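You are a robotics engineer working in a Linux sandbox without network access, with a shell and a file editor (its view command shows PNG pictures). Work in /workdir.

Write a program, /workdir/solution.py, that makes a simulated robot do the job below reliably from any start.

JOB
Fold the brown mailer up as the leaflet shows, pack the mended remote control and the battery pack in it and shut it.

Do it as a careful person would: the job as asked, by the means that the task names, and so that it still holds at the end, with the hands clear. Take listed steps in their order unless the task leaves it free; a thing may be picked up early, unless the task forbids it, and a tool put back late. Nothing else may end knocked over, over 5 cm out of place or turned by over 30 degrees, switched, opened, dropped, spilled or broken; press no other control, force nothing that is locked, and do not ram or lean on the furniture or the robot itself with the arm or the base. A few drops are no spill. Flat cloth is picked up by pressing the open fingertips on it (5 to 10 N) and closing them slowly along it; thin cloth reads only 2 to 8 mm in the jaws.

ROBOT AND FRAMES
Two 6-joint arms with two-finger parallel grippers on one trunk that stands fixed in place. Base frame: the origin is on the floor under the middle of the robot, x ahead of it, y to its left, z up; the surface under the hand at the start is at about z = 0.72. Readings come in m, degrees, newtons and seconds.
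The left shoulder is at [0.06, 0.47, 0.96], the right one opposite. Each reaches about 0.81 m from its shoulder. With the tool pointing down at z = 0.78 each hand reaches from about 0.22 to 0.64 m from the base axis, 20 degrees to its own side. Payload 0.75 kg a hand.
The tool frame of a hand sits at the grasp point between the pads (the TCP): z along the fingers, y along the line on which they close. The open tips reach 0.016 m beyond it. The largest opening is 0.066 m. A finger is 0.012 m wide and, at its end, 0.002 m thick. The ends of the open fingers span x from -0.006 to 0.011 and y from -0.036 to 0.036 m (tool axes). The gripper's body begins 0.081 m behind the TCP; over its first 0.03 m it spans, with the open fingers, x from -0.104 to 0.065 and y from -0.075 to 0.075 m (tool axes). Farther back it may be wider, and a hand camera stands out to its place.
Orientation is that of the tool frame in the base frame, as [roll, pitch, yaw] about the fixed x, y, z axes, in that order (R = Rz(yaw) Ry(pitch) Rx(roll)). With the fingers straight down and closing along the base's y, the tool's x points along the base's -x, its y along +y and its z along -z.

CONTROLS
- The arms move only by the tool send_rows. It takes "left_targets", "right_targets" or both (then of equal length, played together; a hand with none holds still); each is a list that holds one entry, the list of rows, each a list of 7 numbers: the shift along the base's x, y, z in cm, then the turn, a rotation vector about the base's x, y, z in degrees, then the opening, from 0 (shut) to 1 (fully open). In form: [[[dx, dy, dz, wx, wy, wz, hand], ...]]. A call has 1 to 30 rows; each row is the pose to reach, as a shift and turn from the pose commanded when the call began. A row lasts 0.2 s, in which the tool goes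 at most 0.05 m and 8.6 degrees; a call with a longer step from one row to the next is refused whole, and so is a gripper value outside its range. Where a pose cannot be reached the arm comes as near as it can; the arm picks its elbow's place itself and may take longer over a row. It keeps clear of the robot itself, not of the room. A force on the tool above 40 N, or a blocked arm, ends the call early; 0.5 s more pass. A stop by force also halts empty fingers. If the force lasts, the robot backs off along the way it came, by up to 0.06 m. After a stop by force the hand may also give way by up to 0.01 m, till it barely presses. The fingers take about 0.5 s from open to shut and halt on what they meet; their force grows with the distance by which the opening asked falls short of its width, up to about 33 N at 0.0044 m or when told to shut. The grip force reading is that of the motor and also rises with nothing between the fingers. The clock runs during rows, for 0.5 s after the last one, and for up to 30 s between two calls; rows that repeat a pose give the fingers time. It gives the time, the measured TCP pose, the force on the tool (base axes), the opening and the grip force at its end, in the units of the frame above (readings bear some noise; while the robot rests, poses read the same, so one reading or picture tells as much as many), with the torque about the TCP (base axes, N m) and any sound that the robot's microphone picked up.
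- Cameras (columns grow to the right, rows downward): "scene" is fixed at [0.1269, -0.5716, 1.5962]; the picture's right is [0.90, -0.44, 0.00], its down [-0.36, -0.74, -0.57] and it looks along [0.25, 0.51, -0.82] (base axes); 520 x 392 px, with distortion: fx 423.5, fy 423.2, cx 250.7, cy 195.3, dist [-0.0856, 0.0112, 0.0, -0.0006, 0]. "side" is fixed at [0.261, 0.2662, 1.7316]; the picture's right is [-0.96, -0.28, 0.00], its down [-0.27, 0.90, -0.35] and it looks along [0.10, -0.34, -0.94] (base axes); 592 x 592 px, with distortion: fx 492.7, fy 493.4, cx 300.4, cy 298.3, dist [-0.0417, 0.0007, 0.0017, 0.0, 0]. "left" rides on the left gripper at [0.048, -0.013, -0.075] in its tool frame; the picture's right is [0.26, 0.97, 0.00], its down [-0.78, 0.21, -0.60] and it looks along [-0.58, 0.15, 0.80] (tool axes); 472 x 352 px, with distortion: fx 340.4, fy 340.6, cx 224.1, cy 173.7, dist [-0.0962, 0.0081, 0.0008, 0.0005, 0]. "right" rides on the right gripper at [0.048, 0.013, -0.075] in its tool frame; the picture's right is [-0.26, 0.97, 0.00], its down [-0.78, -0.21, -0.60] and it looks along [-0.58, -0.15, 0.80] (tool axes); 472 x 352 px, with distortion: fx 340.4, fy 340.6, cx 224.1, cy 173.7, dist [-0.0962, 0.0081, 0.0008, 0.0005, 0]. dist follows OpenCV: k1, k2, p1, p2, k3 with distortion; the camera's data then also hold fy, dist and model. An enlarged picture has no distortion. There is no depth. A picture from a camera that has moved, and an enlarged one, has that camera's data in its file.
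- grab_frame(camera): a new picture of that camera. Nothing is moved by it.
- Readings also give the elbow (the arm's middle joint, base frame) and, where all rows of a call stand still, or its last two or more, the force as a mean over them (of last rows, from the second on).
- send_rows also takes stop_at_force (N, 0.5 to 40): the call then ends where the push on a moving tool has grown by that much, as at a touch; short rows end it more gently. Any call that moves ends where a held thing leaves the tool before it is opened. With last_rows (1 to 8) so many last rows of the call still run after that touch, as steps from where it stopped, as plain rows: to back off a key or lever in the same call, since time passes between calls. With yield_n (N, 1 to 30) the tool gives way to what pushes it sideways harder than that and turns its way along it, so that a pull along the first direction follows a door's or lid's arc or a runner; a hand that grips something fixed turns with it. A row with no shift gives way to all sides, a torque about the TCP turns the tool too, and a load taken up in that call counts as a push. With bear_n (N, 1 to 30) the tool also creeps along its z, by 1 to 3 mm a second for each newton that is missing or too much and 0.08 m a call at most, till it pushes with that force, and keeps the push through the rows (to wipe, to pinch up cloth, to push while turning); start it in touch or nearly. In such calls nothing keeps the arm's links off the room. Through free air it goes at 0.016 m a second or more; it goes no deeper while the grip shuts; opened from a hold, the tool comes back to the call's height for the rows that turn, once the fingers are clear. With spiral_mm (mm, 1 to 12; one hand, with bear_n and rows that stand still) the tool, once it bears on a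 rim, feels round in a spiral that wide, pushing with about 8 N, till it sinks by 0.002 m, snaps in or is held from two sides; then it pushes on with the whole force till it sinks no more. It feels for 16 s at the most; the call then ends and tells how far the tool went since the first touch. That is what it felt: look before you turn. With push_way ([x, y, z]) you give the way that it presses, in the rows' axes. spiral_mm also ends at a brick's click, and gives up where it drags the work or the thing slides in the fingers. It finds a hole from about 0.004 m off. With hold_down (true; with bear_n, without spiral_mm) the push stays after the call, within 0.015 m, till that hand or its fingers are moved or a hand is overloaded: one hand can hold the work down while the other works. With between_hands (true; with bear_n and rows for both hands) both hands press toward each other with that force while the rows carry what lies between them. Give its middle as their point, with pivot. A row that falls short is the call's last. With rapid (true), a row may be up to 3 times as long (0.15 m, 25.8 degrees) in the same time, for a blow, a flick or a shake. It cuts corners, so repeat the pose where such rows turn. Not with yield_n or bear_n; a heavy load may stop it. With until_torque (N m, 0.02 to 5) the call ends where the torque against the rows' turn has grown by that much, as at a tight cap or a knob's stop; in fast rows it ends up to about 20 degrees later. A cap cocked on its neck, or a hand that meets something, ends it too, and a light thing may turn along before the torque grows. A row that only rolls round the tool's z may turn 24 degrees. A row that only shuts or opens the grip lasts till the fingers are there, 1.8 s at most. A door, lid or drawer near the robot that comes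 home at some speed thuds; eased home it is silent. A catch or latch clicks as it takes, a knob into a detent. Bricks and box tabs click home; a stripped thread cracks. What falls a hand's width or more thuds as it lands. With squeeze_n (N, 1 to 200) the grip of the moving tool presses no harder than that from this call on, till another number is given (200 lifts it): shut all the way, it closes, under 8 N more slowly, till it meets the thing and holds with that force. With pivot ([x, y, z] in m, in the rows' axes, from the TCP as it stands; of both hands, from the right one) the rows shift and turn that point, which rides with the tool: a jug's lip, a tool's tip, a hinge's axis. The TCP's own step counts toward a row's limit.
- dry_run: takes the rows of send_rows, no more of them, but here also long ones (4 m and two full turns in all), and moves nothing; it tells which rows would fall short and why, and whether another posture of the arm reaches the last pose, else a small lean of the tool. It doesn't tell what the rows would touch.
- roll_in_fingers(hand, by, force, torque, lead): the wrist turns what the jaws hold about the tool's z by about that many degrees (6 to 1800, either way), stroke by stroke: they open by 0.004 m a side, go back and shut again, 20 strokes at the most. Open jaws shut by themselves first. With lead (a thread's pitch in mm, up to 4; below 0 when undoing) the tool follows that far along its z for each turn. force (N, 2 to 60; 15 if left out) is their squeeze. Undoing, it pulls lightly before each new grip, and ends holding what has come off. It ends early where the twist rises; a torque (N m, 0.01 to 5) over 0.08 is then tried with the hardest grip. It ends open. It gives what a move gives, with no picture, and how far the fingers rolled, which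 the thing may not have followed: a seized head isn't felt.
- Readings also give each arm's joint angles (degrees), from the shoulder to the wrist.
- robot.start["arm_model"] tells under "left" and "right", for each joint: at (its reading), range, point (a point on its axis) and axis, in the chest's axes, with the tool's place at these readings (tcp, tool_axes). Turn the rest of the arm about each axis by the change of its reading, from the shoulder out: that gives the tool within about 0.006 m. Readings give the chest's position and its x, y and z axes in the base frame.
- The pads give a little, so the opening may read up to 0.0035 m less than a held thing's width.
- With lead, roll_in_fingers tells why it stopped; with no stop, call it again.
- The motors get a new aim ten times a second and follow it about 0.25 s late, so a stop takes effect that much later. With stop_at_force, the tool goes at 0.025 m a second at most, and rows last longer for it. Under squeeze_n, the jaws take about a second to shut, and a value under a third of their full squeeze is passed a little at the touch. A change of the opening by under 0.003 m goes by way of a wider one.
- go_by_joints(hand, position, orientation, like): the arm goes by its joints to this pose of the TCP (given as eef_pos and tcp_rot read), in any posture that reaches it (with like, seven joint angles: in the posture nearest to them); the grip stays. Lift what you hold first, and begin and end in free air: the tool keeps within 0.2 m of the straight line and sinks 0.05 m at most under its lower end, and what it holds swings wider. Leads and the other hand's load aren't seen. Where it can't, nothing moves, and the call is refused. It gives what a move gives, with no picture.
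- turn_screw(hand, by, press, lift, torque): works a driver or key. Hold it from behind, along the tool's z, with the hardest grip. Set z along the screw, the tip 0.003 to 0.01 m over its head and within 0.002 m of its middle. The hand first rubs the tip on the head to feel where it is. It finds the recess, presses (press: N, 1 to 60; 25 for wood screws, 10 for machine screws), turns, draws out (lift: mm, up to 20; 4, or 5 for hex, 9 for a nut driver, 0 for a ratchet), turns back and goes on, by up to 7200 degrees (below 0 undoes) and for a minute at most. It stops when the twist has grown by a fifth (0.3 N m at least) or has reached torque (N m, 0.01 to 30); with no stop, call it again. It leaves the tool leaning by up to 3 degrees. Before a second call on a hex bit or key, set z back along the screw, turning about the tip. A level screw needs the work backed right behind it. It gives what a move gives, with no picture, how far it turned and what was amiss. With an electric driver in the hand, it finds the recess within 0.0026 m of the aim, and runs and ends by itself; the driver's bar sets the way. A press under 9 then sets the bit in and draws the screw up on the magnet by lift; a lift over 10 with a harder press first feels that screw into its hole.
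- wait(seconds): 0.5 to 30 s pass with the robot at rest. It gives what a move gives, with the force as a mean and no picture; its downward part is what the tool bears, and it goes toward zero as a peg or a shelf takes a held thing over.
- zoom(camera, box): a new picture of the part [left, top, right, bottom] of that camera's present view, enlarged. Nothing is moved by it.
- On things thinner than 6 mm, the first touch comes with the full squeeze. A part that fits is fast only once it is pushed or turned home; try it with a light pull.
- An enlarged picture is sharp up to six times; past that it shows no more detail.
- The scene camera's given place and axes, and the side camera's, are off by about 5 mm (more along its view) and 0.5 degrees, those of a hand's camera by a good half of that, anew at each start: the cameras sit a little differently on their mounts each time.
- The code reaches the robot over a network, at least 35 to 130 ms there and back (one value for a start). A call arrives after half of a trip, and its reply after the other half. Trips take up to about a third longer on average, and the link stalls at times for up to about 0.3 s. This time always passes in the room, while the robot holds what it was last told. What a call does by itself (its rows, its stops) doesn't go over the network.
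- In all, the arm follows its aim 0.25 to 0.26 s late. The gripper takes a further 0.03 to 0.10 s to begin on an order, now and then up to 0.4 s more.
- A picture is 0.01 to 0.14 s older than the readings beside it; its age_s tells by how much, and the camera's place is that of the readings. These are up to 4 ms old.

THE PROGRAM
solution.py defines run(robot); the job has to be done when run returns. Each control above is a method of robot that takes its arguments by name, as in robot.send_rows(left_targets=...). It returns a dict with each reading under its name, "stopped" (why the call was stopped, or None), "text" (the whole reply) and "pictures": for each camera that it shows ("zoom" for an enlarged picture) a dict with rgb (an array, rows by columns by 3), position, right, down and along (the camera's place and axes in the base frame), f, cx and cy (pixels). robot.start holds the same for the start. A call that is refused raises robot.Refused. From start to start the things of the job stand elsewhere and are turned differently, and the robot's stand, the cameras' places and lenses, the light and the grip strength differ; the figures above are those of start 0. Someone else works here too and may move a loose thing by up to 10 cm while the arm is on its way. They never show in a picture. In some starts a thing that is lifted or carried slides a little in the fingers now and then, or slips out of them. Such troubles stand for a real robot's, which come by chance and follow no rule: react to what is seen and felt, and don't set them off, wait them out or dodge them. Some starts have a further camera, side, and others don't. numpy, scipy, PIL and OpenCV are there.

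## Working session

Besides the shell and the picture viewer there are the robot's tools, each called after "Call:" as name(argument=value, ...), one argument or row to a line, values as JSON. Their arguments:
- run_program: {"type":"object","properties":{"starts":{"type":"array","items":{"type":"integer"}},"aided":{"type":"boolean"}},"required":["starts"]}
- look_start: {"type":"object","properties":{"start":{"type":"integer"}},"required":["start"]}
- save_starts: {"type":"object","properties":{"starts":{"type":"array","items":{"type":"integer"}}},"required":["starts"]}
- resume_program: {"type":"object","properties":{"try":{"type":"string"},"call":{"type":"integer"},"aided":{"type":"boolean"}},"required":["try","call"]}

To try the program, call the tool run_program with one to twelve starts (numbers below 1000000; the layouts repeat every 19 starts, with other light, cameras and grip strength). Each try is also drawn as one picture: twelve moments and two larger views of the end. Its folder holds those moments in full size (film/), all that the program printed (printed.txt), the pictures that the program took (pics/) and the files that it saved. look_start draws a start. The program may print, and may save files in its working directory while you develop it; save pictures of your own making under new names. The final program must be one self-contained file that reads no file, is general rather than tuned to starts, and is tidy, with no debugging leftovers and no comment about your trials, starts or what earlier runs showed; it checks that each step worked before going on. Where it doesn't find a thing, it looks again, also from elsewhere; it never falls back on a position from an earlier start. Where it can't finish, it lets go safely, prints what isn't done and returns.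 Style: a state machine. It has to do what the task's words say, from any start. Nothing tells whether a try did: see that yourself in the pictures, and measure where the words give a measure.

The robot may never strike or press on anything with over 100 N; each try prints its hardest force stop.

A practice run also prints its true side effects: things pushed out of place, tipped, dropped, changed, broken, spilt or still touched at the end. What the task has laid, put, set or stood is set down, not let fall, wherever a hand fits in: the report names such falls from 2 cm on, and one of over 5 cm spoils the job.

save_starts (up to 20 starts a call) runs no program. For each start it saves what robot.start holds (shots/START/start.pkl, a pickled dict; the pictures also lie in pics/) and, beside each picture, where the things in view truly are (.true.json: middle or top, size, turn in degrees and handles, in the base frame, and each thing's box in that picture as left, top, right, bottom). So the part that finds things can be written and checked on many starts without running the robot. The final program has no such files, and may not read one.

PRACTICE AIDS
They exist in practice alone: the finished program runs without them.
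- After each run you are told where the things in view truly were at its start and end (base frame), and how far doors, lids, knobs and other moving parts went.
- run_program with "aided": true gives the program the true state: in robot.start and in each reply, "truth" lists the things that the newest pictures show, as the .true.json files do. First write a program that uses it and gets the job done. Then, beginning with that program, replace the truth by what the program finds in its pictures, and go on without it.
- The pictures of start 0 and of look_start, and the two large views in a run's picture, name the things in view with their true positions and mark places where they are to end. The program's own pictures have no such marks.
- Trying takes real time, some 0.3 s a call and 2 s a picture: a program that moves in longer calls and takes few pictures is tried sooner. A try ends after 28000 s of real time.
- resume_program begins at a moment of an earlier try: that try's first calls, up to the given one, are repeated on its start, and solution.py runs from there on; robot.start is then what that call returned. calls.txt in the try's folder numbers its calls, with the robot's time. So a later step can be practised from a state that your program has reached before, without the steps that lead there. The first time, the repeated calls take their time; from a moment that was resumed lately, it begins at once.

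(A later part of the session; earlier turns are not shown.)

```bash
cd /workdir; cat src/a_base.py src/b_model.py
```

```text
import re
from collections import Counter
from contextlib import suppress
from functools import partial

import numpy as np
import cv2
from scipy.spatial.transform import Rotation

TABLE = 0.72
HANDS = ("left", "right")
X, Y, Z = np.eye(3)


class Trouble(Exception):
    """A step did not work out."""


class GiveUp(Exception):
    """A step has failed too often."""


class Slip(Trouble):
    """What a hand carried has left it."""


# ---------------------------------------------------------------- geometry

def unit(v):
    v = np.asarray(v, float)
    return v / np.linalg.norm(v)


def spin(vector):
    """Rotation matrix of a rotation vector in radians."""
    return cv2.Rodrigues(np.asarray(vector, float))[0]


def turn(axis, degrees):
    return spin(np.asarray(axis, float) * np.radians(degrees))


def log_turn(R):
    return Rotation.from_matrix(R).as_rotvec()


def tool_axes(along, closing):
    """Tool frame with the fingers along one direction, closing along another."""
    z = unit(along)
    y = unit(closing - z * np.dot(closing, z))
    return np.column_stack([np.cross(y, z), y, z])


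def rot_z(a):
    c, s = np.cos(a), np.sin(a)
    return np.array([[c, -s, 0], [s, c, 0], [0, 0, 1.0]])


def rot_y(a):
    c, s = np.cos(a), np.sin(a)
    return np.array([[c, 0, s], [0, 1.0, 0], [-s, 0, c]])


def wrap(a):
    return (a + np.pi) % (2 * np.pi) - np.pi


def camera_pose(picture):
    u, _, v = np.linalg.svd(np.column_stack([picture["right"], picture["down"], picture["along"]]))
    return u @ v, np.array(picture["position"], float)


# ---------------------------------------------------------------- the arms

UPPER_ARM = np.array([0.05955, 0.0, 0.3])
FOREARM, HAND_LENGTH = 0.3, 0.1997
TIP = np.array([0.0025, 0.0, 0.016])        # middle of the fingertips, from the TCP
FULL_OPENING = 0.066
JOINT_LOW = np.radians([-175, -104, 2, -175, -105, -175])
JOINT_HIGH = np.radians([175, 70, 178, 175, 126, 175])
STIFFNESS = np.array([80.0, 280.0, 160.0, 25.0, 60.0, 10.0])        # N m per radian
SAG = np.radians([0, 0.125, 0.115, 0.85, 0.5, 0])                    # per N m of weight
SLACK = np.radians([0.28, 0.17, 0.42, 0.17, 0.15, 0.35])             # friction band
SLACK_PER_LOAD = np.radians([0, 0.062, 0, 0, 0, 0])
TRUNK_EDGE = np.array([0.182, 0.84])        # x and z of the trunk's edge over the table
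HAND_CORNERS = np.array([(x, side * y, z) for x, y, z in ((0, 0.036, 0), (-0.106, 0.023, -0.095), (-0.106, 0.023, -0.14),
                                                         (0, 0.075, -0.11), (0.063, 0.03, -0.1), (0, 0.035, -0.235))
                         for side in (1, -1)])


class Arm:
    """One arm: its kinematics, their calibration and its friction."""

    def __init__(self, name, reply):
        self.name = name
        self.side = 1 if name == "left" else -1
        self.signs = np.array([-1, 1, 1, -1, 1, -1]) if name == "left" else np.ones(6)
        self.shoulder = np.array([0.06, 0.47 * self.side, 0.96])
        self.offsets, self.stand, self.mount = np.zeros((3, 6))
        self.leaning = np.zeros(6)      # which way each joint last moved
        self.trim = np.zeros(6)         # correction learnt from the readings
        self.push = np.zeros(3)
        self.grip = 1.0
        self.lost = True                # the commanded pose is known only roughly
        self.read(reply)
        self.goal = self.q.copy()
        self.aim = self.chain(self.q)[:2]
        axes, place = camera_pose(reply["pictures"][name])
        self.eye = self.axes.T @ axes, self.axes.T @ (place - self.tcp) - TIP       # the camera, from the fingertips

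    def read(self, reply):
        name = self.name
        rough = np.radians(reply[name + "_joint angles"])[[0, 1, 3, 4, 5, 6]] * self.signs
        self.tcp = np.array(reply[name + "_eef_pos"], float)
        self.axes = Rotation.from_euler("xyz", reply[name + "_tcp_rot"], degrees=True).as_matrix()
        fine = self.solve(self.tcp, self.axes, rough)
        self.q = fine if fine is not None and np.abs(fine - rough).max() < 0.02 else rough
        self.opening = reply[name + "_opening"]
        self.force = np.array(reply[name + "_wrist_force"], float)

    def chain(self, q):
        """TCP, tool axes, and a point and the axis of each joint."""
        waist = rot_z(q[0])
        upper = waist @ rot_y(q[1])
        fore = upper @ rot_y(q[2])
        rolled = fore @ rot_z(q[3])
        R = rolled @ rot_y(q[4]) @ rot_z(q[5])
        elbow = self.shoulder + upper @ UPPER_ARM
        wrist = elbow + fore[:, 2] * FOREARM
        points = np.array([self.shoulder, self.shoulder, elbow, wrist, wrist, wrist])
        axes = np.array([Z, waist[:, 1], waist[:, 1], fore[:, 2], rolled[:, 1], R[:, 2]])
        return wrist + R[:, 2] * HAND_LENGTH, R, points, axes

    def solve(self, tcp, R, near=None):
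        """Joint angles for a TCP pose, or None where it is out of reach."""
        w = tcp - R[:, 2] * HAND_LENGTH - self.shoulder
        upper, kink = np.linalg.norm(UPPER_ARM), np.arctan2(UPPER_ARM[0], UPPER_ARM[2])
        c = (w @ w - upper ** 2 - FOREARM ** 2) / (2 * upper * FOREARM)
        if abs(c) > 1:
            return None
        bend = np.arccos(c)
        lift = np.arctan2(np.hypot(w[0], w[1]), w[2]) - np.arctan2(FOREARM * np.sin(bend), upper + FOREARM * c)
        waist = np.arctan2(w[1], w[0])
        M = (rot_z(waist) @ rot_y(lift + bend)).T @ R
        q = np.array([waist, lift - kink, bend + kink, np.arctan2(M[1, 2], M[0, 2]),
                      np.arccos(np.clip(M[2, 2], -1, 1)), np.arctan2(M[2, 1], -M[2, 0])])
        if near is not None:
            other = np.r_[q[:3], wrap(q[3] + np.pi), -q[4], wrap(q[5] + np.pi)]
            if np.abs(other - near).sum() < np.abs(q - near).sum():
                return other
        return q

    def pose(self, q=None):
        """True place of the fingertips and true tool axes."""
        tcp, R = self.chain((self.q if q is None else q) + self.offsets)[:2]
        tilt = spin(self.stand[3:])
        return self.shoulder + self.stand[:3] + tilt @ (tcp + R @ TIP - self.shoulder), tilt @ R

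    def joints_for(self, tip, R):
        """Readings at which the fingertips truly have this pose, or None."""
        tilt = spin(self.stand[3:]).T
        q = self.solve(self.shoulder + tilt @ (tip - R @ TIP - self.shoulder - self.stand[:3]), tilt @ R)
        return None if q is None else q - self.offsets

    def room(self, tip, R):
        """Degrees left to the nearest joint limit or to the stretched wrist, or millimetres to the trunk."""
        q = self.joints_for(tip, R)
        if q is None:
            return -90.0
        return min(np.degrees(min((q - JOINT_LOW).min(), (JOINT_HIGH - q).min(), q[4] - 0.1, q[2] - 0.35)),
                   ((tip + HAND_CORNERS @ R.T)[:, ::2] - TRUNK_EDGE).max(1).min() * 1000)

    def weight(self, q):
        """Torque of the arm's own weight on each joint."""
        _, R, points, axes = self.chain(q)
        elbow, wrist = points[2], points[3]
        torque = np.zeros(6)
        for mass, centre, n in ((0.97, 0.3 * self.shoulder + 0.7 * elbow, 2), (0.85, 0.6 * elbow + 0.4 * wrist, 3),
                                (0.45, 0.25 * elbow + 0.75 * wrist, 4), (0.72, wrist + R @ [-0.01, 0, 0.1], 6)):
            arm = centre - points[:n]
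            torque[:n] += 9.81 * mass * (arm[:, 0] * axes[:n, 1] - arm[:, 1] * axes[:n, 0])
        return torque

    def jacobian(self, q):
        tcp, R, points, axes = self.chain(q)
        return np.cross(axes, tcp + R @ TIP - points).T

    def command(self, q, push):
        """TCP pose to ask for, so that the arm comes to rest at q and pushes with this force."""
        load, effort = self.weight(q), self.jacobian(q).T @ push
        self.leaning = np.clip(self.leaning + (q - self.goal) / np.radians(0.15), -1, 1)
        self.goal, self.push = q, push
        self.slack = SLACK + SLACK_PER_LOAD * np.abs(load - effort)
        return self.chain(q - SAG * load + self.slack * self.leaning + self.trim + effort / STIFFNESS)[:2]

    def miss(self):
        """Where the fingertips are, from where they were to go."""
        return self.pose()[0] - self.pose(self.goal)[0]

    def correct(self):
        """Trim the command by what the joints fell short."""
        short = self.goal - self.q
        wrong = np.abs(short) > np.radians([0.07, 0.07, 0.08, 0.25, 0.2, 0.5])
        back = wrong & (short * self.leaning < 0)
        self.leaning = np.where(back, np.sign(short), self.leaning)
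        self.trim += np.where(wrong, short, 0) - 0.6 * back * self.slack * np.sign(short)
        self.trim = np.clip(self.trim, -0.025, 0.025)


class Way:
    """Rows for one hand, built piece by piece from where it was last sent."""

    def __init__(self, arm):
        self.arm = arm
        self.q, self.grip, self.push = arm.goal, arm.grip, arm.push
        self.tip, self.R = arm.pose(arm.goal)
        self.rows = []

    def add(self, q):
        if q is None or (q < JOINT_LOW).any() or (q > JOINT_HIGH).any() or np.abs(q - self.q).max() > 1.0:
            raise Trouble("the %s arm cannot reach there" % self.arm.name)
        (first, before), (last, after) = self.arm.chain(self.q)[:2], self.arm.chain(q)[:2]
        n = int(max(np.linalg.norm(last - first) / 0.09, np.linalg.norm(log_turn(after @ before.T)) / 0.33)) + 1
        self.rows += [(self.q + (q - self.q) * (k + 1) / n, self.grip, self.push) for k in range(n)]
        self.q = q

    def to(self, tip=None, R=None, grip=None, push=None, step=0.025, degrees=6.0):
        """Go straight to a pose of the fingertips."""
        tip = self.tip if tip is None else np.asarray(tip, float)
        R = self.R if R is None else R
        start, end = self.push, self.push if push is None else np.asarray(push, float)
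        self.grip = self.grip if grip is None else grip
        about = log_turn(R @ self.R.T)
        n = int(max(np.linalg.norm(tip - self.tip) / step, np.degrees(np.linalg.norm(about)) / degrees) + 0.999) or 1
        for s in np.arange(1, n + 1) / n:
            self.push = start + (end - start) * s
            self.add(self.arm.joints_for(self.tip + (tip - self.tip) * s, spin(about * s) @ self.R))
        self.tip, self.R = tip, R
        return self

    def by(self, shift, **more):
        return self.to(self.tip + shift, **more)

    def stay(self, rows=1):
        for _ in range(rows):
            self.add(self.q)
        return self

    def swing(self, tip, R, grip=None):
        """Go to a pose through free air, the fingertips straight, the wrist by its joints."""
        tip = np.asarray(tip, float)
        first, last = self.q, self.arm.joints_for(tip, R)
        if last is None:
            raise Trouble("the %s arm cannot reach there" % self.arm.name)
        self.grip = self.grip if grip is None else grip
        n = int(max(np.linalg.norm(tip - self.tip) / 0.06, np.abs(last - first).max() / 0.24) + 2)
        for s in np.arange(1, n + 1) / n:
            s = 0.5 * s + 0.25 * (1 - np.cos(np.pi * s))
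            q = first + (last - first) * s
            for _ in range(3):
                error = self.tip + (tip - self.tip) * s - self.arm.pose(q)[0]
                q[:3] += np.linalg.lstsq(self.arm.jacobian(q)[:, :3], error, rcond=1e-2)[0]
            self.add(q)
        self.tip, self.R = tip, R
        return self


class Body:
    """Both arms, and the calls that move them."""

    def __init__(self, robot):
        self.robot = robot
        self.arms = {name: Arm(name, robot.start) for name in HANDS}
        self.left, self.right = self.arms["left"], self.arms["right"]
        self.reply = robot.start
        self.clicks, self.carrying = 0, False

    def take(self, reply):
        self.reply = reply
        for arm in self.arms.values():
            arm.read(reply)
        self.clicks += reply["text"].lower().count("click")

    def steer(self, arm, tcp, R):
        """Command a pose outright, so that the commanded pose is known exactly afterwards."""
        like = np.insert(np.degrees(arm.goal * arm.signs), 2, 0.0)
        angles = Rotation.from_matrix(R).as_euler("xyz", degrees=True)
        for _ in range(3):
            self.take(self.robot.go_by_joints(hand=arm.name, position=tcp.tolist(), orientation=angles.tolist(),
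                                              like=like.tolist()))
            if not self.reply["stopped"]:
                arm.aim, arm.lost = (tcp, R), False
                return
            self.halted()
        raise Trouble(self.reply["stopped"])

    def halted(self):
        """After a stop the robot commands both hands to where they are."""
        for arm in self.arms.values():
            arm.aim, arm.lost = (arm.tcp, arm.axes), True

    def regain(self, arm):
        """Make sure of the commanded pose of a hand that stands in free air."""
        if arm.lost or np.linalg.norm(arm.miss()) > 0.008:
            arm.trim[:] = 0
            self.steer(arm, *arm.command(arm.goal, np.zeros(3)))

    def send(self, ways, first, **options):
        """Send up to 30 rows in one call; tell how many of them ran."""
        targets, aims, long_rows = {}, {}, False
        for way in ways:
            arm, rows = way.arm, []
            before = arm.aim
            for q, grip, push in way.rows[first:first + 30]:
                tcp, R = arm.command(q, push)
                rows.append([*((tcp - arm.aim[0]) * 100), *np.degrees(log_turn(R @ arm.aim[1].T)), grip])
                long_rows |= np.linalg.norm(tcp - before[0]) > 0.049
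                long_rows |= np.linalg.norm(log_turn(R @ before[1].T)) > 0.148
                before, arm.grip = (tcp, R), grip
            targets[arm.name + "_targets"] = [np.array(rows).tolist()]
            aims[arm] = before
        if long_rows:
            targets["rapid"] = True
        self.take(self.robot.send_rows(**targets, **options))
        for arm, aim in aims.items():
            arm.aim = aim
        stop = self.reply["stopped"] or ""
        if not stop and "out of reach" not in self.reply["text"]:
            return len(rows)
        row = re.search(r"row (\d+)", stop)
        done = int(row.group(1)) if row else len(rows)
        for way in ways:
            way.arm.goal, way.arm.grip, way.arm.push = way.rows[first + done - 1]
        self.resume(aims, stop)
        return done

    def resume(self, moving, stop):
        """Take the hands up again after a call that was cut short."""
        harmless = "left the tool" in stop or not stop
        if stop:
            self.halted()
        for arm in moving:
            self.steer(arm, *(arm.command(arm.goal, arm.push) if harmless else arm.command(arm.q, np.zeros(3))))
        if not harmless:
            raise Trouble(stop)
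        for arm in self.arms.values():
            if arm.lost:
                self.play(Way(arm).stay())
        if stop and self.carrying:
            raise Slip(stop)

    def play(self, *ways, **options):
        """Send the rows of one or two hands."""
        count, first = max(len(way.rows) for way in ways), 0
        for way in ways:
            way.stay(count - len(way.rows))
        while first < count:
            first += self.send(ways, first, **options)

    def settle(self, *arms, within=0.001, tries=3):
        """Bring hands that stand in free air closely to where they were sent."""
        for _ in range(tries):
            off = [arm for arm in arms if np.linalg.norm(arm.miss()) > within]
            if not off:
                return
            for arm in off:
                arm.correct()
            self.play(*[Way(arm).stay() for arm in off])

    def go(self, *ways, within=0.001):
        """Play rows that end in free air, and settle there."""
        for way in ways:
            way.arm.trim *= 0.5
        self.play(*ways)
        self.settle(*[way.arm for way in ways], within=within)

    def wait(self, seconds):
        self.take(self.robot.wait(seconds=seconds))


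# ---------------------------------------------------------------- the mailer
# Millimetres in the mailer's frame: x to its right, y toward the lid, z up from the table.

CARD = 3.0
WALL_Y, EAR_X, SIDE_X, TOP_X, INNER_X, RIM_X = 59.0, 95.0, 98.2, 159.4, 166.1, 224.5
LID_Y, WING_X, FLAP_Y = 120.0, 87.0, 234.0
SIDE_CREASES = ("outer", "top", "inner")
OUTLINE_POINTS = 80


def mirrored(half):
    return half + [(-x, y) for x, y in half[::-1]]


def mailer_panels():
    """Each panel's parent, a point of its crease, its outward direction and its outline when flat."""
    panels = {
        "base": (None, None, None, mirrored([(SIDE_X, -WALL_Y), (SIDE_X, WALL_Y)])),
        "front": ("base", (0, -WALL_Y), -Y, mirrored(
            [(0.1, -109.5), (5.5, -111), (9.2, -114.5), (10.6, -120), (EAR_X, -120), (EAR_X, -WALL_Y)])),
        "back": ("base", (0, WALL_Y), Y, mirrored([(EAR_X, WALL_Y), (EAR_X, LID_Y)])),
        "lid": ("back", (0, LID_Y), Y, mirrored([(87.5, LID_Y), (87.5, FLAP_Y)])),
        "flap": ("lid", (0, FLAP_Y), Y, mirrored(
            [(82.3, FLAP_Y), (82.3, 267), (80.5, 275), (76, 282), (69, 287), (61, 288.7)]))}
    ear = [(EAR_X, 61.8), (146, 61.8), (149.3, 65.5), (149.3, 102.3), (125, 115.7), (EAR_X, 118.3)]
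    wing = [(87.5, 122.5), (95.5, 124), (104, 128), (113, 135), (121.5, 144.5), (130, 156.5), (138.8, 171),
            (138.8, 209.5), (87.5, 227.5)]
    inner = [(INNER_X, -56.3), (RIM_X, -53.3), (RIM_X, -42.5), (227.5, -40), (227.5, -22), (RIM_X, -19.5)]
    inner += [(x, -y) for x, y in inner[::-1]]
    outer = [(SIDE_X, -60.5), (TOP_X, -60.5), (TOP_X, 60.5), (SIDE_X, 60.5)]
    top = [(TOP_X, -56.5), (INNER_X, -56.5), (INNER_X, 56.5), (TOP_X, 56.5)]
    for s in (1, -1):
        for name, parent, x, outline in (
                ("front ear", "front", EAR_X, [(x, -y) for x, y in ear[::-1]]), ("back ear", "back", EAR_X, ear),
                ("wing", "lid", WING_X, wing), ("outer", "base", SIDE_X, outer),
                ("top", ("outer", s), TOP_X, top), ("inner", ("top", s), INNER_X, inner)):
            panels[name, s] = (parent, (s * x, 0), s * X, [(s * u, v) for u, v in outline[::s]])
    return panels


PANELS = mailer_panels()
NAMES = list(PANELS)
PARENT = [NAMES.index(PANELS[name][0]) if PANELS[name][0] else None for name in NAMES]
HINGE = np.array([[*(PANELS[name][1] or (0, 0)), CARD / 2] for name in NAMES], float)
CREASE = np.array([Z if name == "base" else np.cross(PANELS[name][2], Z) for name in NAMES])
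OUTLINES = [np.array(PANELS[name][3], float) for name in NAMES]
CORNERS = np.array([[[x, y, z] for x, y in np.resize(outline, (12, 2)) for z in (0, CARD)] for outline in OUTLINES])


def carried_by():
    """Which panels (rows) move with which crease (columns); the base's turn counts as the first crease."""
    table = np.eye(len(NAMES), dtype=bool)
    for k in range(1, len(NAMES)):
        table[k] |= table[PARENT[k]]
    return table


def blank_map():
    """The flat blank as a picture of panel numbers, two pixels to the millimetre."""
    picture = np.full((1200, 1200), 255, np.uint8)
    for k, outline in enumerate(OUTLINES):
        cv2.fillPoly(picture, [np.round(outline * 2 + 600).astype(np.int32)], k)
    return picture


def rim_samples(spacing=4.5):
    """Points along the panels' outlines, their outward normals, their panels, and whether the card is cut there."""
    points, normals, owners = [], [], []
    for k, outline in enumerate(OUTLINES):
        sense = np.sign(cv2.contourArea(outline.astype(np.float32), True))
        for a, b in zip(outline, np.roll(outline, -1, axis=0)):
            count = int(np.linalg.norm(b - a) / spacing)
            points += [[*(a + (b - a) * (i + 0.5) / count), CARD / 2] for i in range(count)]
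            normals += [sense * unit([b[1] - a[1], a[0] - b[0], 0]) for _ in range(count)]
            owners += [k] * count
    points, normals, owners = np.array(points), np.array(normals), np.array(owners)
    beyond = np.round((points + 1.5 * normals) * 2 + 600).astype(int)
    joined = [other != 255 and (PARENT[other] == k or PARENT[k] == other)
              for k, other in zip(owners, BLANK[beyond[:, 1], beyond[:, 0]])]
    return points, normals, owners, ~np.array(joined)


CARRIED, BLANK = carried_by(), blank_map()
RIM, RIM_NORMAL, RIM_PANEL, RIM_CUT = rim_samples()


class Place:
    """A place and a turn on the table."""

    def __init__(self, x, y, yaw):
        self.state = np.array([x, y, yaw], float)       # mm and degrees

    @property
    def origin(self):
        return np.array([self.state[0] / 1000, self.state[1] / 1000, TABLE])

    @property
    def axes(self):
        return turn(Z, self.state[2])

    def within(self, point):
        return (np.asarray(point, float) - self.origin) @ self.axes * 1000


class Mailer(Place):
    """Where the mailer lies; its state goes on with the angles of the creases."""

    def __init__(self, x, y, yaw):
        super().__init__(x, y, yaw)
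        self.state = np.r_[self.state, np.zeros(len(NAMES) - 1)]

    def __getitem__(self, crease):
        return self.state[figure(crease)]

    def __setitem__(self, crease, degrees):
        self.state[figure(crease)] = degrees

    def frames(self):
        """For each panel, the turn and the shift (mm) that take it from the flat blank to where it is."""
        turns = Rotation.from_rotvec(CREASE * self.state[2:, None], degrees=True).as_matrix()
        shifts = HINGE - np.einsum("kij,kj->ki", turns, HINGE)
        shifts[0] = self.origin * 1000
        for k, parent in enumerate(PARENT[1:], 1):
            turns[k], shifts[k] = turns[parent] @ turns[k], shifts[parent] + turns[parent] @ shifts[k]
        return turns, shifts

    def cover(self, views):
        """Card pixels less table pixels under the model."""
        solids = solids_of(self.frames())
        return sum(view.poll(view.votes["card"], solids) for view in views)


def solids_of(frames):
    """The corners of each panel."""
    return CORNERS @ frames[0].transpose(0, 2, 1) + frames[1][:, None]


def figure(crease):
    """Where a crease's angle stands in the mailer's state."""
    return NAMES.index(crease) + 2


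class Item(Place):
    """A block-shaped thing to pack; its x runs along its length."""

    def __init__(self, name, colour, length, width, height):
        super().__init__(0, 0, 0)
        self.name, self.colour = name, colour
        self.postures = (length, width, height), (length, height, width)
        self.size = self.postures[0]

    def solid(self):
        length, width, height = self.size
        corners = [(x * length / 2, y * width / 2, z) for x in (-1, 1) for y in (-1, 1) for z in (1, height - 1)]
        return corners @ self.axes.T + self.origin * 1000

    def contrast(self, view, gaps):
        """How much it stands out at the visible points of its outline, between places these gaps (mm) to both sides."""
        hull = cv2.convexHull(view.project(self.solid()).astype(np.float32))[:, 0]
        sides = np.roll(hull, -1, axis=0) - hull
        lengths = np.linalg.norm(sides, axis=1) + 1e-6
        along = (np.arange(OUTLINE_POINTS) + 0.5) / OUTLINE_POINTS * lengths.sum()
        k = np.searchsorted(np.cumsum(lengths), along)
        ways = sides[k] / lengths[k, None]
        points = hull[k] + ways * (along - np.cumsum(lengths)[k] + lengths[k])[:, None]
        scale = view.focal[0] / np.linalg.norm(self.origin * 1000 - view.place)
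        out = ways[:, ::-1] * [1, -1] * np.multiply(gaps, scale)[:, None, None]
        inner, outer = (sample(view.tones[self.colour], points + side * out) for side in (-1, 1))
        free = sample(view.free, points - out) * sample(view.free, points + out) > 0.9
        return (inner - outer)[free]

    def cover(self, views):
        return sum(np.clip(self.contrast(view, (1.2, 3, 7)), -0.1, 0.4).sum() for view in views) * 10

    def showing(self, views, least=0.75):
        """The share of its outline that shows; that much of it at least must be in sight, and it must have its colour."""
        steps = np.concatenate([self.contrast(view, [3]) for view in views])
        votes = sum(view.poll(view.votes[self.colour], [self.solid()]) for view in views)
        area = sum(view.poll(view.free, [self.solid()]) for view in views)
        self.q = len(steps) / OUTLINE_POINTS / len(views), votes / (area + 1), np.median(np.r_[steps, 0])
        if len(steps) < least * OUTLINE_POINTS * len(views) or votes < 0:
            return 0
        return np.mean(steps > 0.18)
```

```bash
cd /workdir; cat src/c_move.py src/d_see.py
```

```text
# ---------------------------------------------------------------- strokes
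# Poses are those of the right hand in the mailer's frame (mm, degrees, newtons).
# "end" is 1 for the back wall and -1 for the front wall.

def vec(*values):
    return np.array(values, float)


def sincos(degrees):
    return np.sin(np.radians(degrees)), np.cos(np.radians(degrees))


def near_turn(yaw, wanted):
    """The same turn of a thing with two like ends, counted from the end that is nearer to the wanted turn."""
    return wanted + (yaw - wanted + 90) % 180 - 90


def stance(bearing, elevation, roll):
    """Axes of the hand.

    The wrist lies at that bearing (0 to the right, 90 toward the lid) and elevation from the fingertips.
    With roll 0 the large camera is on top, with roll 90 toward the lid.
    """
    return turn(Z, bearing) @ turn(Y, -elevation) @ turn(X, -roll) @ tool_axes(-X, -Y)


class Stroke(Way):
    """A way given in the mailer's frame for the right hand; the left hand takes its mirror image."""

    def __init__(self, arm, mailer):
        super().__init__(arm)
        self.mailer = mailer

    @property
    def frame(self):
        return self.mailer.axes @ np.diag([-self.arm.side, 1.0, 1.0])

    @property
    def point(self):
        return (self.tip - self.mailer.origin) @ self.frame * 1000

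    @property
    def miss(self):
        return self.arm.miss() @ self.frame * 1000

    def world(self, point, axes):
        tip = self.tip if point is None else self.mailer.origin + self.frame @ point / 1000
        return tip, self.R if axes is None else self.frame @ axes @ np.diag([1.0, -self.arm.side, 1.0])

    def move(self, point=None, axes=None, grip=None, push=None, step=25.0, degrees=6.0):
        push = None if push is None else self.frame @ push
        return self.to(*self.world(point, axes), grip, push, step / 1000, degrees)

    def shift(self, x, y, z, **more):
        return self.move(self.point + vec(x, y, z), **more)

    def fly(self, point, axes, grip=None):
        return self.swing(*self.world(point, axes), grip)

    def ease(self):
        """Stop pushing."""
        return self.move(push=np.zeros(3))


def in_step(*strokes):
    """Let the shorter strokes wait for the longest."""
    count = max(len(stroke.rows) for stroke in strokes)
    for stroke in strokes:
        stroke.stay(count - len(stroke.rows))


def bending(angle, rest, full):
    """The share of its full resistance that a crease puts up at this angle."""
    return np.clip((angle - rest) / max(14, full - rest), 0, 1)


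def heel(axes):
    """How far the lower corner of a fingertip lies below its middle."""
    return 5 * abs(axes[2, 0]) * Z


def on_wall(end, angle, x, reach, off):
    """A point that far from the crease of the front or back wall, off its outer side."""
    s, c = sincos(angle)
    return vec(x, end * (WALL_Y + reach * c + off * s), CARD / 2 + reach * s - off * c)


def wall_normal(end, angle):
    s, c = sincos(angle)
    return vec(0, -end * s, c)


def on_side(outer, top, inner, reach, off):
    """A point on the inner side wall, off its outer side."""
    s, c = sincos(np.cumsum([outer, top, inner]))
    lengths = vec(TOP_X - SIDE_X, INNER_X - TOP_X, reach)
    return vec(SIDE_X + lengths @ c + off * s[2], 0, CARD / 2 + lengths @ s - off * c[2])


def on_lid(back, lid, x, along, flap=0, beyond=0, off=0):
    """A point along the lid, or beyond it on the tuck flap, off the outer side."""
    s, c = sincos(np.cumsum([back, lid, flap]))
    lengths = vec(LID_Y - WALL_Y, along, beyond)
    return vec(x, WALL_Y + lengths @ c + off * s[2], CARD / 2 + lengths @ s - off * c[2])


class Pinch:
    """One finger presses the flat card down; the other takes the rim beyond a crease and lifts it."""

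    def __init__(self, anchor, bearing, axes, hinge, crease, askew=False):
        self.anchor, self.across, self.axes = anchor, turn(Z, bearing) @ Y, axes
        self.hinge, self.crease, self.askew = vec(*hinge, CARD / 2), crease, askew

    def pose(self, tilt, angle, width):
        lean = turn(np.cross(Z, self.across), tilt)
        across, axes = lean @ self.across, lean @ self.axes
        rim = self.anchor - across * (width + 3) + self.askew * 5 * np.cross(self.across, Z)
        lifted = self.hinge + turn(self.crease, angle) @ (rim - self.hinge)
        T = turn(self.crease, angle / 2 if self.askew else angle)
        foot = self.anchor + heel(T @ axes)
        T = spin(np.cross(unit(T @ (rim - self.anchor)), unit(lifted - (foot if self.askew else self.anchor)))) @ T
        T = turn(T @ Z, self.askew * np.interp(angle, [0, 6, 35, 50], [0, 2, 2, 0.6])) @ T
        closing = np.linalg.norm(rim - self.anchor) - np.linalg.norm(lifted - self.anchor)
        return foot - T @ across * (width + 2 - closing) / 2, T @ axes


SIDE_PINCH = Pinch(vec(154, -4.7, CARD), 33, stance(33, 90, 180), (TOP_X, 0), -Y, askew=True)
BACK_PINCH = Pinch(vec(100.6, 54.05, CARD), 176, stance(-4, 92, 0), (0, WALL_Y), X)
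FRONT_PINCH = Pinch(vec(70, -56.5, CARD), 0, stance(0, 80, 0), (0, -WALL_Y), -X)


def lid_fork(angle):
    """Half-open jaws astride the side of the tuck flap, while the back wall stands at this angle."""
    elevation = np.interp(angle, [6, 12, 25, 40, 60, 80, 100, 120, 140, 160], [35, 26, 15, 8, 5, 0, 0, -8, -14, -23])
    axes = turn(X, angle) @ stance(np.interp(angle, [25, 60], [-8, 0]), elevation,
                                   np.interp(angle, [60, 120, 176], [-90, -75, -90]))
    width = np.interp(angle, [6, 14], [40, 28])
    across = axes[:, 1] * np.sign(axes[:, 1] @ wall_normal(1, angle))
    under = on_wall(1, angle, 62, 193, 2 + max(0, 20 * np.tan(np.radians(elevation - 5))))
    return under + across * width / 2, axes, width / 66


def front_fork(angle):
    """Half-open jaws astride the top of the front wall, the outer finger against it."""
    width = np.interp(angle, [20, 35, 50], [66, 40, 26])
    outside = on_wall(-1, angle, 25, 61, 1.5) + vec(0, 1, -12) if angle < 90 else on_wall(-1, angle, 25, 49, 1.5)
    return outside + Y * width / 2, stance(0, 58, 0), width / 66


def ear_touch(end, angle):
    """Shut fingers against the outside of an ear."""
    (s, c), off = sincos(angle), np.interp(angle, [0, 60, 125, 160], [9, 5, 5, 7])
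    knots = [0, 45, 90, 125, 160]
    if end > 0:
        axes = stance(np.interp(angle, knots, [16, 9, 0, -8, -10]), np.interp(angle, knots, [40, 44, 47, 47, 47]), -90)
    else:
        axes = stance(np.interp(angle, knots, [-8, -8, 0, 2, 10]), np.interp(angle, knots, [40, 42, 44, 44, 38]),
                      np.interp(angle, [0, 90], [-35, -90]))
    return vec(EAR_X + 43 * c + off * s, end * (WALL_Y - 43 * s + off * c), 13), axes, 0


def ear_push(end, angle, rest):
    return 2.1 * bending(angle, rest, rest if rest < 80 else 142) * vec(*sincos(angle), 0) * [-1, -end, 0]


def wing_touch(back, lid, angle):
    """Shut fingers against the outside of a lid wing; the back wall and the lid give way a little."""
    (s, c), off = sincos(angle), np.interp(angle, [0, 60, 125, 160], [7, 5, 5, 7])
    back = np.interp(angle, [-10, 5, 70, 120], [back, 91, 91, 87])
    lid = np.interp(angle, [-10, 15, 35, 60, 100, 140], [lid, 10, 10, 7, 2, -2])
    point = on_lid(back, lid, WING_X + 39 * c + off * s, 60, off=off * c - 39 * s)
    return point, stance(np.interp(angle, [0, 60, 145], [26, 10, -8]), 15, -100), 0


def wing_push(angle, rest):
    force = np.interp(angle, [rest - 5, rest + 12, rest + 35, rest + 60], [0, 5.9, 5.9, 4.1]) if rest < 30 else \
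        4.1 * bending(angle, rest, 145)
    return -force * vec(*sincos(angle), np.interp(angle, [40, 90], [0.45, 0]))


def wing_pinch(lid, angle):
    """One finger against the outside of a lid wing; the other closes on the lid once the wing is past upright."""
    (s, c), off = sincos(angle), np.interp(angle, [60, 90, 130], [4, 2, 1.5])
    finger = on_lid(88, lid, WING_X + 36 * c + off * s, 64, off=off * c - 36 * s)
    width = np.interp(angle, [88, 120], [56, 1.5 + 36 * s - off * c])
    axes = turn(X, min(lid, 9) - 2) @ stance(0, 15, 0)
    return finger - axes[:, 1] * width / 2, axes, width / 66


def wing_squeeze(angle, rest):
    s, c = sincos(angle)
    return -4.4 * bending(angle, rest, 140) * vec(s, max(0, c), 0.2 * s)


def flap_fork(back, angle, lead, width):
    """Narrow jaws astride the side of the tuck flap, rolled ahead of it by lead."""
    return (on_lid(back, 0, 67, 114, angle, 17),
            turn(X, back + angle) @ turn(Z, 21) @ turn(X, lead) @ stance(0, 0, -90), width / 66)


def lid_span(back, lid, flap=None, width=66):
    """One finger on the outside of the lid; the other on the tuck flap or else that far ahead, above the front wall."""
    on_top = on_lid(back, lid, 15, 82, off=2)
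    span = turn(X, 196) @ Y * width if flap is None else on_lid(back, lid, 15, 114, flap, 31, 2) - on_top
    axes = turn(X, np.degrees(np.arctan2(-span[2], -span[1]))) @ stance(0, np.interp(lid, [0, 40], [27, 38]), 180)
    return on_top + span / 2, axes, min(np.linalg.norm(span) / 66, 1)


# To slide the mailer by a side wall, flat or locked: the fingertips' place, the hand's axes and its push.
FLAT_SIDE = vec(128, 10, 4.5), stance(4, 60, 0), -7 * Z
LOCKED_SIDE = vec(103, 0, 30), stance(0, 42, 0), -4 * X

# Shut fingers under the inner side wall: x, z, and the push along x and z.
SIDE_RAISE = [(220, 5, -1, 0), (211, 17, -2.5, 1), (196, 31, -2.5, 1), (174, 43, -2.5, 1), (160, 63, -2.5, 1.5),
              (143, 77, -2, 0.7), (126, 84, -1.6, 0), (97, 88, -1.6, -0.3), (78, 86.5, -1.5, -1), (64, 81, -1.2, -2),
              (56, 70, -1, -2.6)]

# The side wall rolled down between the jaws: its three creases, the inner finger's reach along the inner wall,
# the hand's elevation and roll, the x of the outer finger, and the push along x and z.
SIDE_ROLL = np.array([
    (48, 42, 3, 33, 72, -83, 200, -0.5, 0), (68, 48, 3, 33, 72, -90, 200, -1.2, -0.3),
    (84, 58, 4, 33, 72, -90, 200, -1.6, -1), (88, 70, 5, 33, 72, -90, 200, -1.6, -2),
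    (89, 81, 8, 33, 72, -90, 200, -1.2, -3), (90, 90, 11, 35, 72, -90, 115, -1, -3),
    (90, 97, 20, 42, 78, -90, 104, -2, -4), (90, 98, 38, 48, 87, -90, 101, -2, -4),
    (90, 98, 58, 50, 95, -90, 100.2, -2, -3), (90, 88, 83, 50, 92.5, -90, 100, -2, -1),
    (90, 78, 102, 50, 89, -90, 99.7, -2, -1)])
# The same for a wall that has been rolled in and has sprung out again: the outer finger sets it upright first.
SIDE_REROLL = np.array([
    (52, 55, 42, 28, 66, -61, 200, 0, 0), (52, 55, 61, 48, 60, -61, 133, 0, -1),
    (70, 55, 46, 47, 60, -61, 116, -3, 0), (90, 55, 30, 43, 62, -63, 101, -3.5, 0),
    (90, 60, 50, 45, 75, -76, 101, -3, -2.5), (90, 72, 64, 48, 85, -85, 100.5, -2, -3.5),
    (90, 86, 70, 50, 94, -90, 100.2, -2, -3), *SIDE_ROLL[9:]])
# To work the tabs home, the jaws rock inward on the wall and slide down it by turns: squeeze, lean and push.
SIDE_ROCKING = [(7, 0, 9), (16, 7, 15), (7, 0, 12), (20, 8, 18), (8, 0, 14)]


def side_roll(table, share):
    """Pose, grip and push at that share of the way through one of these tables."""
    *creases, reach, elevation, roll, outer_x, push_x, push_z = (
        np.interp(share, np.linspace(0, 1, len(table)), column) for column in table.T)
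    finger = on_side(*creases, reach, np.interp(sum(creases), [100, 180, 270], [3.5, 2.5, 1.5])) - 6 * Y
    (s, c), slant = sincos(elevation), -sincos(roll)[0]
    width, lean = min(66 * slant, (outer_x - finger[0]) / s), np.interp(finger[0], [90, 130], [8, 4])
    axes = turn(X, lean) @ stance(lean - 8, elevation, roll)
    return finger + vec(s, 0, -c) * width / 2, axes, width / slant / 66, vec(push_x, 0, push_z)


class Packing:
    """How an item is packed.

    The hand takes it with these axes, across that side of it, counting its turn on the table from near yaw.
    It is lowered to its goal in the tray from that far above.
    """

    def __init__(self, item, yaw, axes, across, goal, above):
        self.item, self.yaw, self.axes, self.across, self.goal, self.above = item, yaw, axes, across, goal, above
        self.point, self.lookout = 4 * Z + heel(axes), 16 * Z + axes @ vec(90, 0, -145)


# ---------------------------------------------------------------- seeing
# Lengths are millimetres in the base frame here.

CALIBRATION_SPREAD = np.r_[0.03, 0.015, 0.015, 0.06, 0.03, 0.06, [0.003] * 3, [0.007] * 3, [0.003] * 3, [0.005] * 3]
FINGER = np.array([(x, y, z) for z, xs, ys in ((18, (-7, 12), (-1.5, 5)), (-45, (-30, 32), (3, 40)))
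                   for x in xs for y in ys], float)

SWING = {"front": (0, 105), "back": (0, 105), "lid": (-15, 96), "flap": (-15, 115), "outer": (0, 96), "top": (0, 105),
         "inner": (-6, 120)}


def sample(image, points):
    return cv2.remap(image, np.ascontiguousarray(points, np.float32), None, cv2.INTER_LINEAR)


class View:
    """One picture: which pixels show card and which the bare table, and where its camera was."""

    def __init__(self, picture, arm=None):
        self.arm, self.slip = arm, np.zeros(6)
        self.focal = np.array([picture["f"], picture.get("fy", picture["f"])])
        self.centre = np.array([picture["cx"], picture["cy"]])
        self.eye = axes, place = camera_pose(picture)
        if arm:
            self.eye, R = arm.eye, axes @ arm.eye[0].T
            self.q = arm.solve(place - R @ (arm.eye[1] + TIP), R, arm.q)
        self.locate()
        lens = np.array([[self.focal[0], 0, self.centre[0]], [0, self.focal[1], self.centre[1]], [0, 0, 1]])
        self.rgb = cv2.undistort(picture["rgb"], lens, np.array(picture.get("dist", [0] * 5), float))
        self.classify()

    def locate(self):
        axes, place = self.eye
        if self.arm:
            tip, R = self.arm.pose(self.q)
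            axes, place = R @ axes @ spin(self.arm.mount[3:]), tip + R @ (place + self.arm.mount[:3])
        self.axes, self.place = spin(self.slip[3:]) @ axes, place * 1000 + self.slip[:3]

    def project(self, points):
        seen = (points - self.place) @ self.axes
        depth = np.maximum(seen[..., 2], 15)
        return np.stack([self.centre[k] + self.focal[k] * seen[..., k] / depth for k in (0, 1)], -1)

    def rays(self, pixels):
        """Directions through pixels, of depth one."""
        flat = (np.asarray(pixels, float) - self.centre) / self.focal
        return np.concatenate([flat, np.ones_like(flat[..., :1])], -1) @ self.axes.T

    def classify(self):
        colour = cv2.GaussianBlur(self.rgb.astype(np.float32), (0, 0), 0.6) + 4
        red, green, blue = np.moveaxis(np.log(colour), 2, 0)
        free = np.pad(np.ones(np.subtract(red.shape, 4), np.uint8), 2)
        if self.arm:
            for side in (1, -1):
                finger = (FINGER + Y * self.arm.opening * 500) * [1, side, 1] / 1000 - TIP - self.eye[1]
                seen = finger @ self.eye[0]
                corners = self.centre + self.focal * seen[:, :2] / np.maximum(seen[:, 2:], 0.005)
                cv2.fillConvexPoly(free, cv2.convexHull(corners.astype(np.int32)), 0)
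        self.free, free = free.astype(np.float32), free > 0
        light, warmth = colour[..., 1], red - (green + blue) / 2
        bright = free & (light > 0.55 * np.percentile(light[free], 90))
        warmth -= np.percentile(warmth[bright], 10)
        bare = bright & (warmth < 0.12)
        light, yellowness = light / np.median(light[bare]), green - blue - np.median((green - blue)[bare])
        yellow = free & ((yellowness > 0.3 + 1.3 * (red - green)) | (yellowness > 0.22) & (light > 1.1))
        patch = cv2.connectedComponents((yellow | free & (light > 1.27)).astype(np.uint8))[1]
        glossy = (np.bincount(patch.ravel(), yellow.ravel()) > 0.05 * np.bincount(patch.ravel()))[patch]
        dark = free & (warmth < 0.22) & (light < 0.6)
        self.card = (free & ~yellow & (warmth > 0.22) & (light > 0.08)).astype(np.float32)
        self.table = (free & (warmth < 0.22) & (light > (0.17 if self.arm else 0.36))).astype(np.float32)
        self.warmth = np.clip(warmth, 0, 0.42)
        self.slope = np.dstack([cv2.Sobel(green, -1, 1, 0), cv2.Sobel(green, -1, 0, 1)]) / 8
        self.votes = {"card": self.card - self.table}
        self.tones = {"yellow": 2 * red - blue, "dark": -red}
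        for name, mask in (("yellow", glossy), ("dark", dark)):
            closed = cv2.morphologyEx(mask.astype(np.float32), cv2.MORPH_CLOSE, np.ones((9, 9)))
            self.votes[name] = (2 * closed - 1) * self.free

    def poll(self, votes, solids):
        """Sum of the votes that these convex solids cover."""
        mask = np.zeros(votes.shape, np.uint8)
        for corners in (self.project(np.asarray(solids)) * 16).astype(np.int32):
            cv2.fillConvexPoly(mask, cv2.convexHull(corners), 1, cv2.LINE_8, 4)
        return float(np.vdot(votes, mask))

    def depth(self, frames, pixels):
        """Depth of the mailer along the rays through these pixels; infinite where they miss it."""
        corners, (u, v) = self.project(solids_of(frames)), pixels.T
        low, high = corners.min(1), corners.max(1)
        panel, k = np.nonzero((u > low[:, :1]) & (u < high[:, :1]) & (v > low[:, 1:]) & (v < high[:, 1:]))
        start = np.einsum("ki,kij->kj", self.place - frames[1], frames[0])[panel].T
        rays = (self.rays(pixels) @ frames[0])[panel, k].T
        nearest = np.full(len(pixels), np.inf)
        for face in (0, CARD):
            depth = (face - start[2]) / (rays[2] + 1e-12)
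            column, row = ((start[:2] + rays[:2] * depth) * 2 + 600.5).clip(0, 1199).astype(int)
            hit = (BLANK[row, column] == panel) & (depth > 0)
            np.minimum.at(nearest, k[hit], depth[hit])
        return nearest

    def contours(self, frames, stride=1):
        """The rim points in sight: places, panels, pixels, normals, and whether the table lies behind them."""
        panel, cut = RIM_PANEL[::stride], RIM_CUT[::stride]
        turns = frames[0][panel]
        middle = np.einsum("nij,nj->ni", turns, RIM[::stride]) + frames[1][panel]
        outward, up = np.einsum("nij,nj->ni", turns, RIM_NORMAL[::stride]), turns[:, :, 2]
        sight = self.place - middle
        facing, cut_shows = np.einsum("ni,ni->n", up, sight), np.einsum("ni,ni->n", outward, sight) > 0
        edge = middle + up * (np.sign(facing) * np.where(cut_shows, -CARD / 2, CARD / 2))[:, None]
        pixels = self.project(edge)
        along = self.project(edge + np.cross(up, outward)) - pixels
        length = np.hypot(*along.T) + 1e-9
        normals = along[:, ::-1] * [1, -1] / length[:, None]
        normals *= np.sign(np.einsum("ni,ni->n", self.project(edge + outward) - pixels, normals))[:, None]
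        depth = -sight @ self.axes[:, 2]
        shown = (depth > 30) & (sample(self.free, pixels[None])[0] > 0.9) & (length * depth > 0.3 * self.focal[0])
        before, behind = np.full((2, len(shown)), np.inf)
        before[shown], behind[shown] = self.depth(frames, np.r_[pixels[shown], (pixels + 2.5 * normals)[shown]]).reshape(2, -1)
        clear = np.isinf(behind)
        shown &= (before > depth - 7) & (clear | (cut & (behind > depth + 12)))
        edge = np.where((cut_shows & ~clear)[:, None], middle, edge)[shown]
        return edge, panel[shown], self.project(edge), normals[shown], clear[shown]

    def strength(self, pixels, normals, clear, offsets):
        """How much like the mailer's rim the picture looks at these offsets from the points."""
        line = (pixels[:, None] + normals[:, None] * offsets[None, :, None]).astype(np.float32)
        step = np.repeat(normals[:, None], len(offsets), 1).astype(np.float32)
        inside = sample(self.card, line - 2.5 * step)
        against_table = (sample(self.warmth, line - step) - sample(self.warmth, line + step)) / 0.25
        against_card = sum(weight * np.abs(np.einsum("nki,ni->nk", sample(self.slope, line + shift * step), normals))
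                           for shift, weight in ((-1.2, 0.3), (0, 0.4), (1.2, 0.3))) / 0.08
        return inside * np.where(clear[:, None], against_table * sample(self.table, line + 2.5 * step),
                                 against_card * sample(self.card, line + 3 * step))

    def matches(self, frames, reach):
        """Rim points with the pixels where they are seen, their normals and their weights."""
        points, panel, pixels, normals, clear = self.contours(frames)
        if not len(points):
            return points, panel, pixels, normals, np.zeros(0)
        offsets = np.arange(-reach - 1, reach + 1.1, 0.5)
        strength = self.strength(pixels, normals, clear, offsets)
        best = (strength * np.exp(-0.5 * (offsets / reach) ** 2)).argmax(1).clip(1, len(offsets) - 2)
        before, peak, after = (strength[np.arange(len(best)), best + k] for k in (-1, 0, 1))
        found = offsets[best] + 0.25 * np.clip((before - after) / np.minimum(before - 2 * peak + after, -1e-6), -1, 1)
        weights = (peak > 0.45) * np.where(clear, 1.0, 0.3)
        return points, panel, pixels + normals * found[:, None], normals, weights

    def calibration_slopes(self):
        """How the camera shifts and turns with each figure of its arm's calibration."""
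        axes, place, columns = self.axes, self.place, []
        for figures in (self.arm.offsets, self.arm.stand, self.arm.mount):
            for k in range(6):
                figures[k] += 1e-5
                self.locate()
                columns.append(np.r_[self.place - place, log_turn(self.axes @ axes.T)] / 1e-5)
                figures[k] -= 1e-5
        self.locate()
        return np.array(columns).T


def fit(mailer, views, spread, slip, reaches, arms=()):
    """Bring the model's rims onto those in the pictures.

    spread tells how far the mailer's state may be off, slip how far each camera may be (mm, radians).
    The given arms are calibrated on the way. Returns the uncertainty left in the state.
    """
    start, count = mailer.state.copy(), len(mailer.state)
    first_view = count + 18 * len(arms)
    prior = np.r_[spread, np.tile(CALIBRATION_SPREAD, len(arms)), np.tile(np.repeat(slip, 3), len(views))] ** -2.0
    for reach in reaches:
        found = [view.matches(mailer.frames(), reach) for view in views]
        frames, scale = mailer.frames(), max(0.8, reach / 3)
        away = np.concatenate([mailer.state - start, *[np.r_[a.offsets, a.stand, a.mount] for a in arms],
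                               *[view.slip for view in views]])
        axes = np.einsum("kij,kj->ki", frames[0], CREASE)
        hinges = np.einsum("kij,kj->ki", frames[0], HINGE) + frames[1]
        rows, errors, weights = [], [], []
        for number, (view, (points, panel, targets, normals, weight)) in enumerate(zip(views, found)):
            pixels = view.project(points)
            pull = np.stack([((view.project(points + 0.1 * axis) - pixels) * normals).sum(1) / 0.1
                             for axis in (X, Y, Z)], 1)
            camera = -np.hstack([pull, np.cross(points - view.place, pull)])
            slopes = np.zeros((len(points), len(prior)))
            slopes[:, :2] = pull[:, :2]
            swing = np.cross(axes, points[:, None] - hinges)
            slopes[:, 2:count] = np.radians((swing * pull[:, None]).sum(2)) * CARRIED[panel]
            slopes[:, first_view + 6 * number:][:, :6] = camera
            if view.arm in arms:
                slopes[:, count + 18 * arms.index(view.arm):][:, :18] = camera @ view.calibration_slopes()
            rows.append(slopes)
            errors.append(((targets - pixels) * normals).sum(1))
            weights.append(weight)
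        slopes, errors, weights = np.vstack(rows), np.concatenate(errors), np.concatenate(weights)
        change = np.zeros(len(prior))
        for softness in (2.0, 1.3, 1.0):
            left = (errors - slopes @ change) / (scale * softness)
            trust = weights / (1 + left ** 2) ** 2 / (1.5 * scale) ** 2
            normal = slopes.T @ (slopes * trust[:, None]) + np.diag(prior)
            change = np.linalg.solve(normal, slopes.T @ (trust * errors) - prior * away)
        mailer.state += change[:count]
        for arm, figures in zip(arms, change[count:first_view].reshape(-1, 3, 6)):
            arm.offsets, arm.stand, arm.mount = np.array([arm.offsets, arm.stand, arm.mount]) + figures
        for view, figures in zip(views, change[first_view:].reshape(-1, 6)):
            view.slip += figures
            view.locate()
    return np.sqrt(np.diag(np.linalg.inv(normal)))[:count]


def climb(thing, views, figures, steps):
    """Shift the given figures of the state, in ever finer steps, for as long as the model covers the thing better."""
    best = thing.cover(views)
    for step in steps:
        better = True
        while better:
            better = False
            for k in figures:
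                for change in (step, -step) if k < 2 else (step / 2, -step / 2):
                    thing.state[k] += change
                    score = thing.cover(views)
                    if score > best + 1:
                        best, better = score, True
                        break
                    thing.state[k] -= change
    return best


def search(thing, views, places, yaws):
    """Find a thing near the best of these places and turns."""
    tried = []
    for place in places:
        for yaw in yaws:
            thing.state[:3] = *place, yaw
            tried.append((thing.cover(views), *place, yaw))
    results = []
    for _, *thing.state[:3] in sorted(tried, reverse=True)[:8]:
        results.append((climb(thing, views, (0, 1, 2), (16, 8, 4, 2, 1)), *thing.state[:3]))
    thing.state[:3] = max(results)[1:]


def grid(xs, ys):
    return [(x, y) for x in xs for y in ys]


def rim_marks(mailer, views, stride=1):
    """For each rim point in sight, how well an edge shows there, from 0 to 1."""
    frames, marks = mailer.frames(), [np.zeros(0)]
    for view in views:
        _, _, pixels, normals, clear = view.contours(frames, stride)
        if len(pixels):
            marks.append(view.strength(pixels, normals, clear, np.arange(-1.5, 1.6, 0.75)).max(1).clip(0, 1))
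    return np.concatenate(marks)


def likeness(mailer, views, stride=1):
    return mailer.cover(views) + 12 * stride * (rim_marks(mailer, views, stride) - 0.5).sum()


def tucked_in(mailer, crease):
    """The angle of a crease that lies hidden in a locked side wall or under the shut lid, else None."""
    name, side = (crease, 0) if isinstance(crease, str) else crease
    if name in ("top", "inner", "front ear", "back ear") and mailer["outer", side] > 80:
        return {"top": 81, "inner": 98}.get(name, 90)
    if name in ("wing", "flap") and mailer["lid"] > 72:
        return 90


def scan(mailer, views, crease):
    """Try a crease at all angles and keep the one that looks best; tell whether that changed it much."""
    start, scores = mailer[crease], []
    if tucked_in(mailer, crease):
        mailer[crease] = tucked_in(mailer, crease)
        return False
    low, high = SWING.get(crease if isinstance(crease, str) else crease[0], (-45, 125))
    for angle in [start, *np.arange(low, high, 3.0)]:
        mailer[crease] = angle
        scores.append((likeness(mailer, views, 2) - 0.3 * abs(angle - start), angle))
    mailer[crease] = max(scores)[1]
    return abs(mailer[crease] - start) > 4


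def measure(mailer, views, creases, earlier):
    """Update the mailer's state from pictures, and tell whether the model then agrees with them.

    The named creases may stand at any angle. The search begins at the expected angles, at the earlier ones,
    and at those of a side wall that has sprung out.
    """
    results, starts = [], [mailer.state.copy(), np.r_[mailer.state[:3], earlier[3:]]][:1 + bool(creases)]
    for side in (1, -1):
        if ("outer", side) in creases:
            starts.append(mailer.state.copy())
            starts[-1][[figure((name, side)) for name in SIDE_CREASES]] = 52
    for mailer.state in starts:
        for _ in range(3):
            spread = np.r_[10, 10, 3, [0.1 if tucked_in(mailer, name) else 8 if name in creases else 2
                                       for name in NAMES[1:]]]
            climb(mailer, views, (0, 1, 2), (8, 4, 2))
            fit(mailer, views, spread, (0.6, 0.0015), (6, 4, 2))
            if not any([scan(mailer, views, crease) for crease in creases]):
                break
        fit(mailer, views, spread, (0.6, 0.0015), (3, 2, 2))
        results.append((likeness(mailer, views), mailer.state.tolist()))
    mailer.state = np.array(max(results)[1])
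    marks = rim_marks(mailer, views)
    mailer.q = len(marks), np.mean(marks > 0.45)
    return len(marks) > 50 * len(views) and np.mean(marks > 0.45) > 0.66


def spot(item, views):
    """Find an item in pictures, lying flat or on its edge; tell how clearly it is there, up to 1."""
    plan = np.dstack(np.meshgrid(np.arange(170, 680, 3.0), np.arange(-640, 250, 3.0)))
    around, found = np.dstack(np.meshgrid(*[np.arange(-81, 82, 3.0)] * 2)), []
    for item.size in item.postures:
        tops = np.dstack([plan, np.full(plan.shape[:2], TABLE * 1000 + item.size[2])])
        votes = sum(sample(view.votes[item.colour], view.project(tops)) for view in views)
        best = []
        for yaw in range(0, 180, 10):
            outside = (np.abs(around @ turn(Z, yaw)[:2, :2]) - np.divide(item.size[:2], 2)).max(2)
            scores = cv2.filter2D(votes, -1, 2.0 * (outside < 0) - (outside < 12))
            best.append((scores.max(), *plan.reshape(-1, 2)[scores.argmax()], yaw))
        for _, *item.state[:] in sorted(best, reverse=True)[:3]:
            climb(item, views, (0, 1, 2), (8, 4, 2, 1))
            found.append((item.showing(views) - 0.1 * item.postures.index(item.size), item.cover(views),
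                          item.size, [*item.state]))
    item.size, item.state[:] = max(found)[2:]
    return item.showing(views)
```

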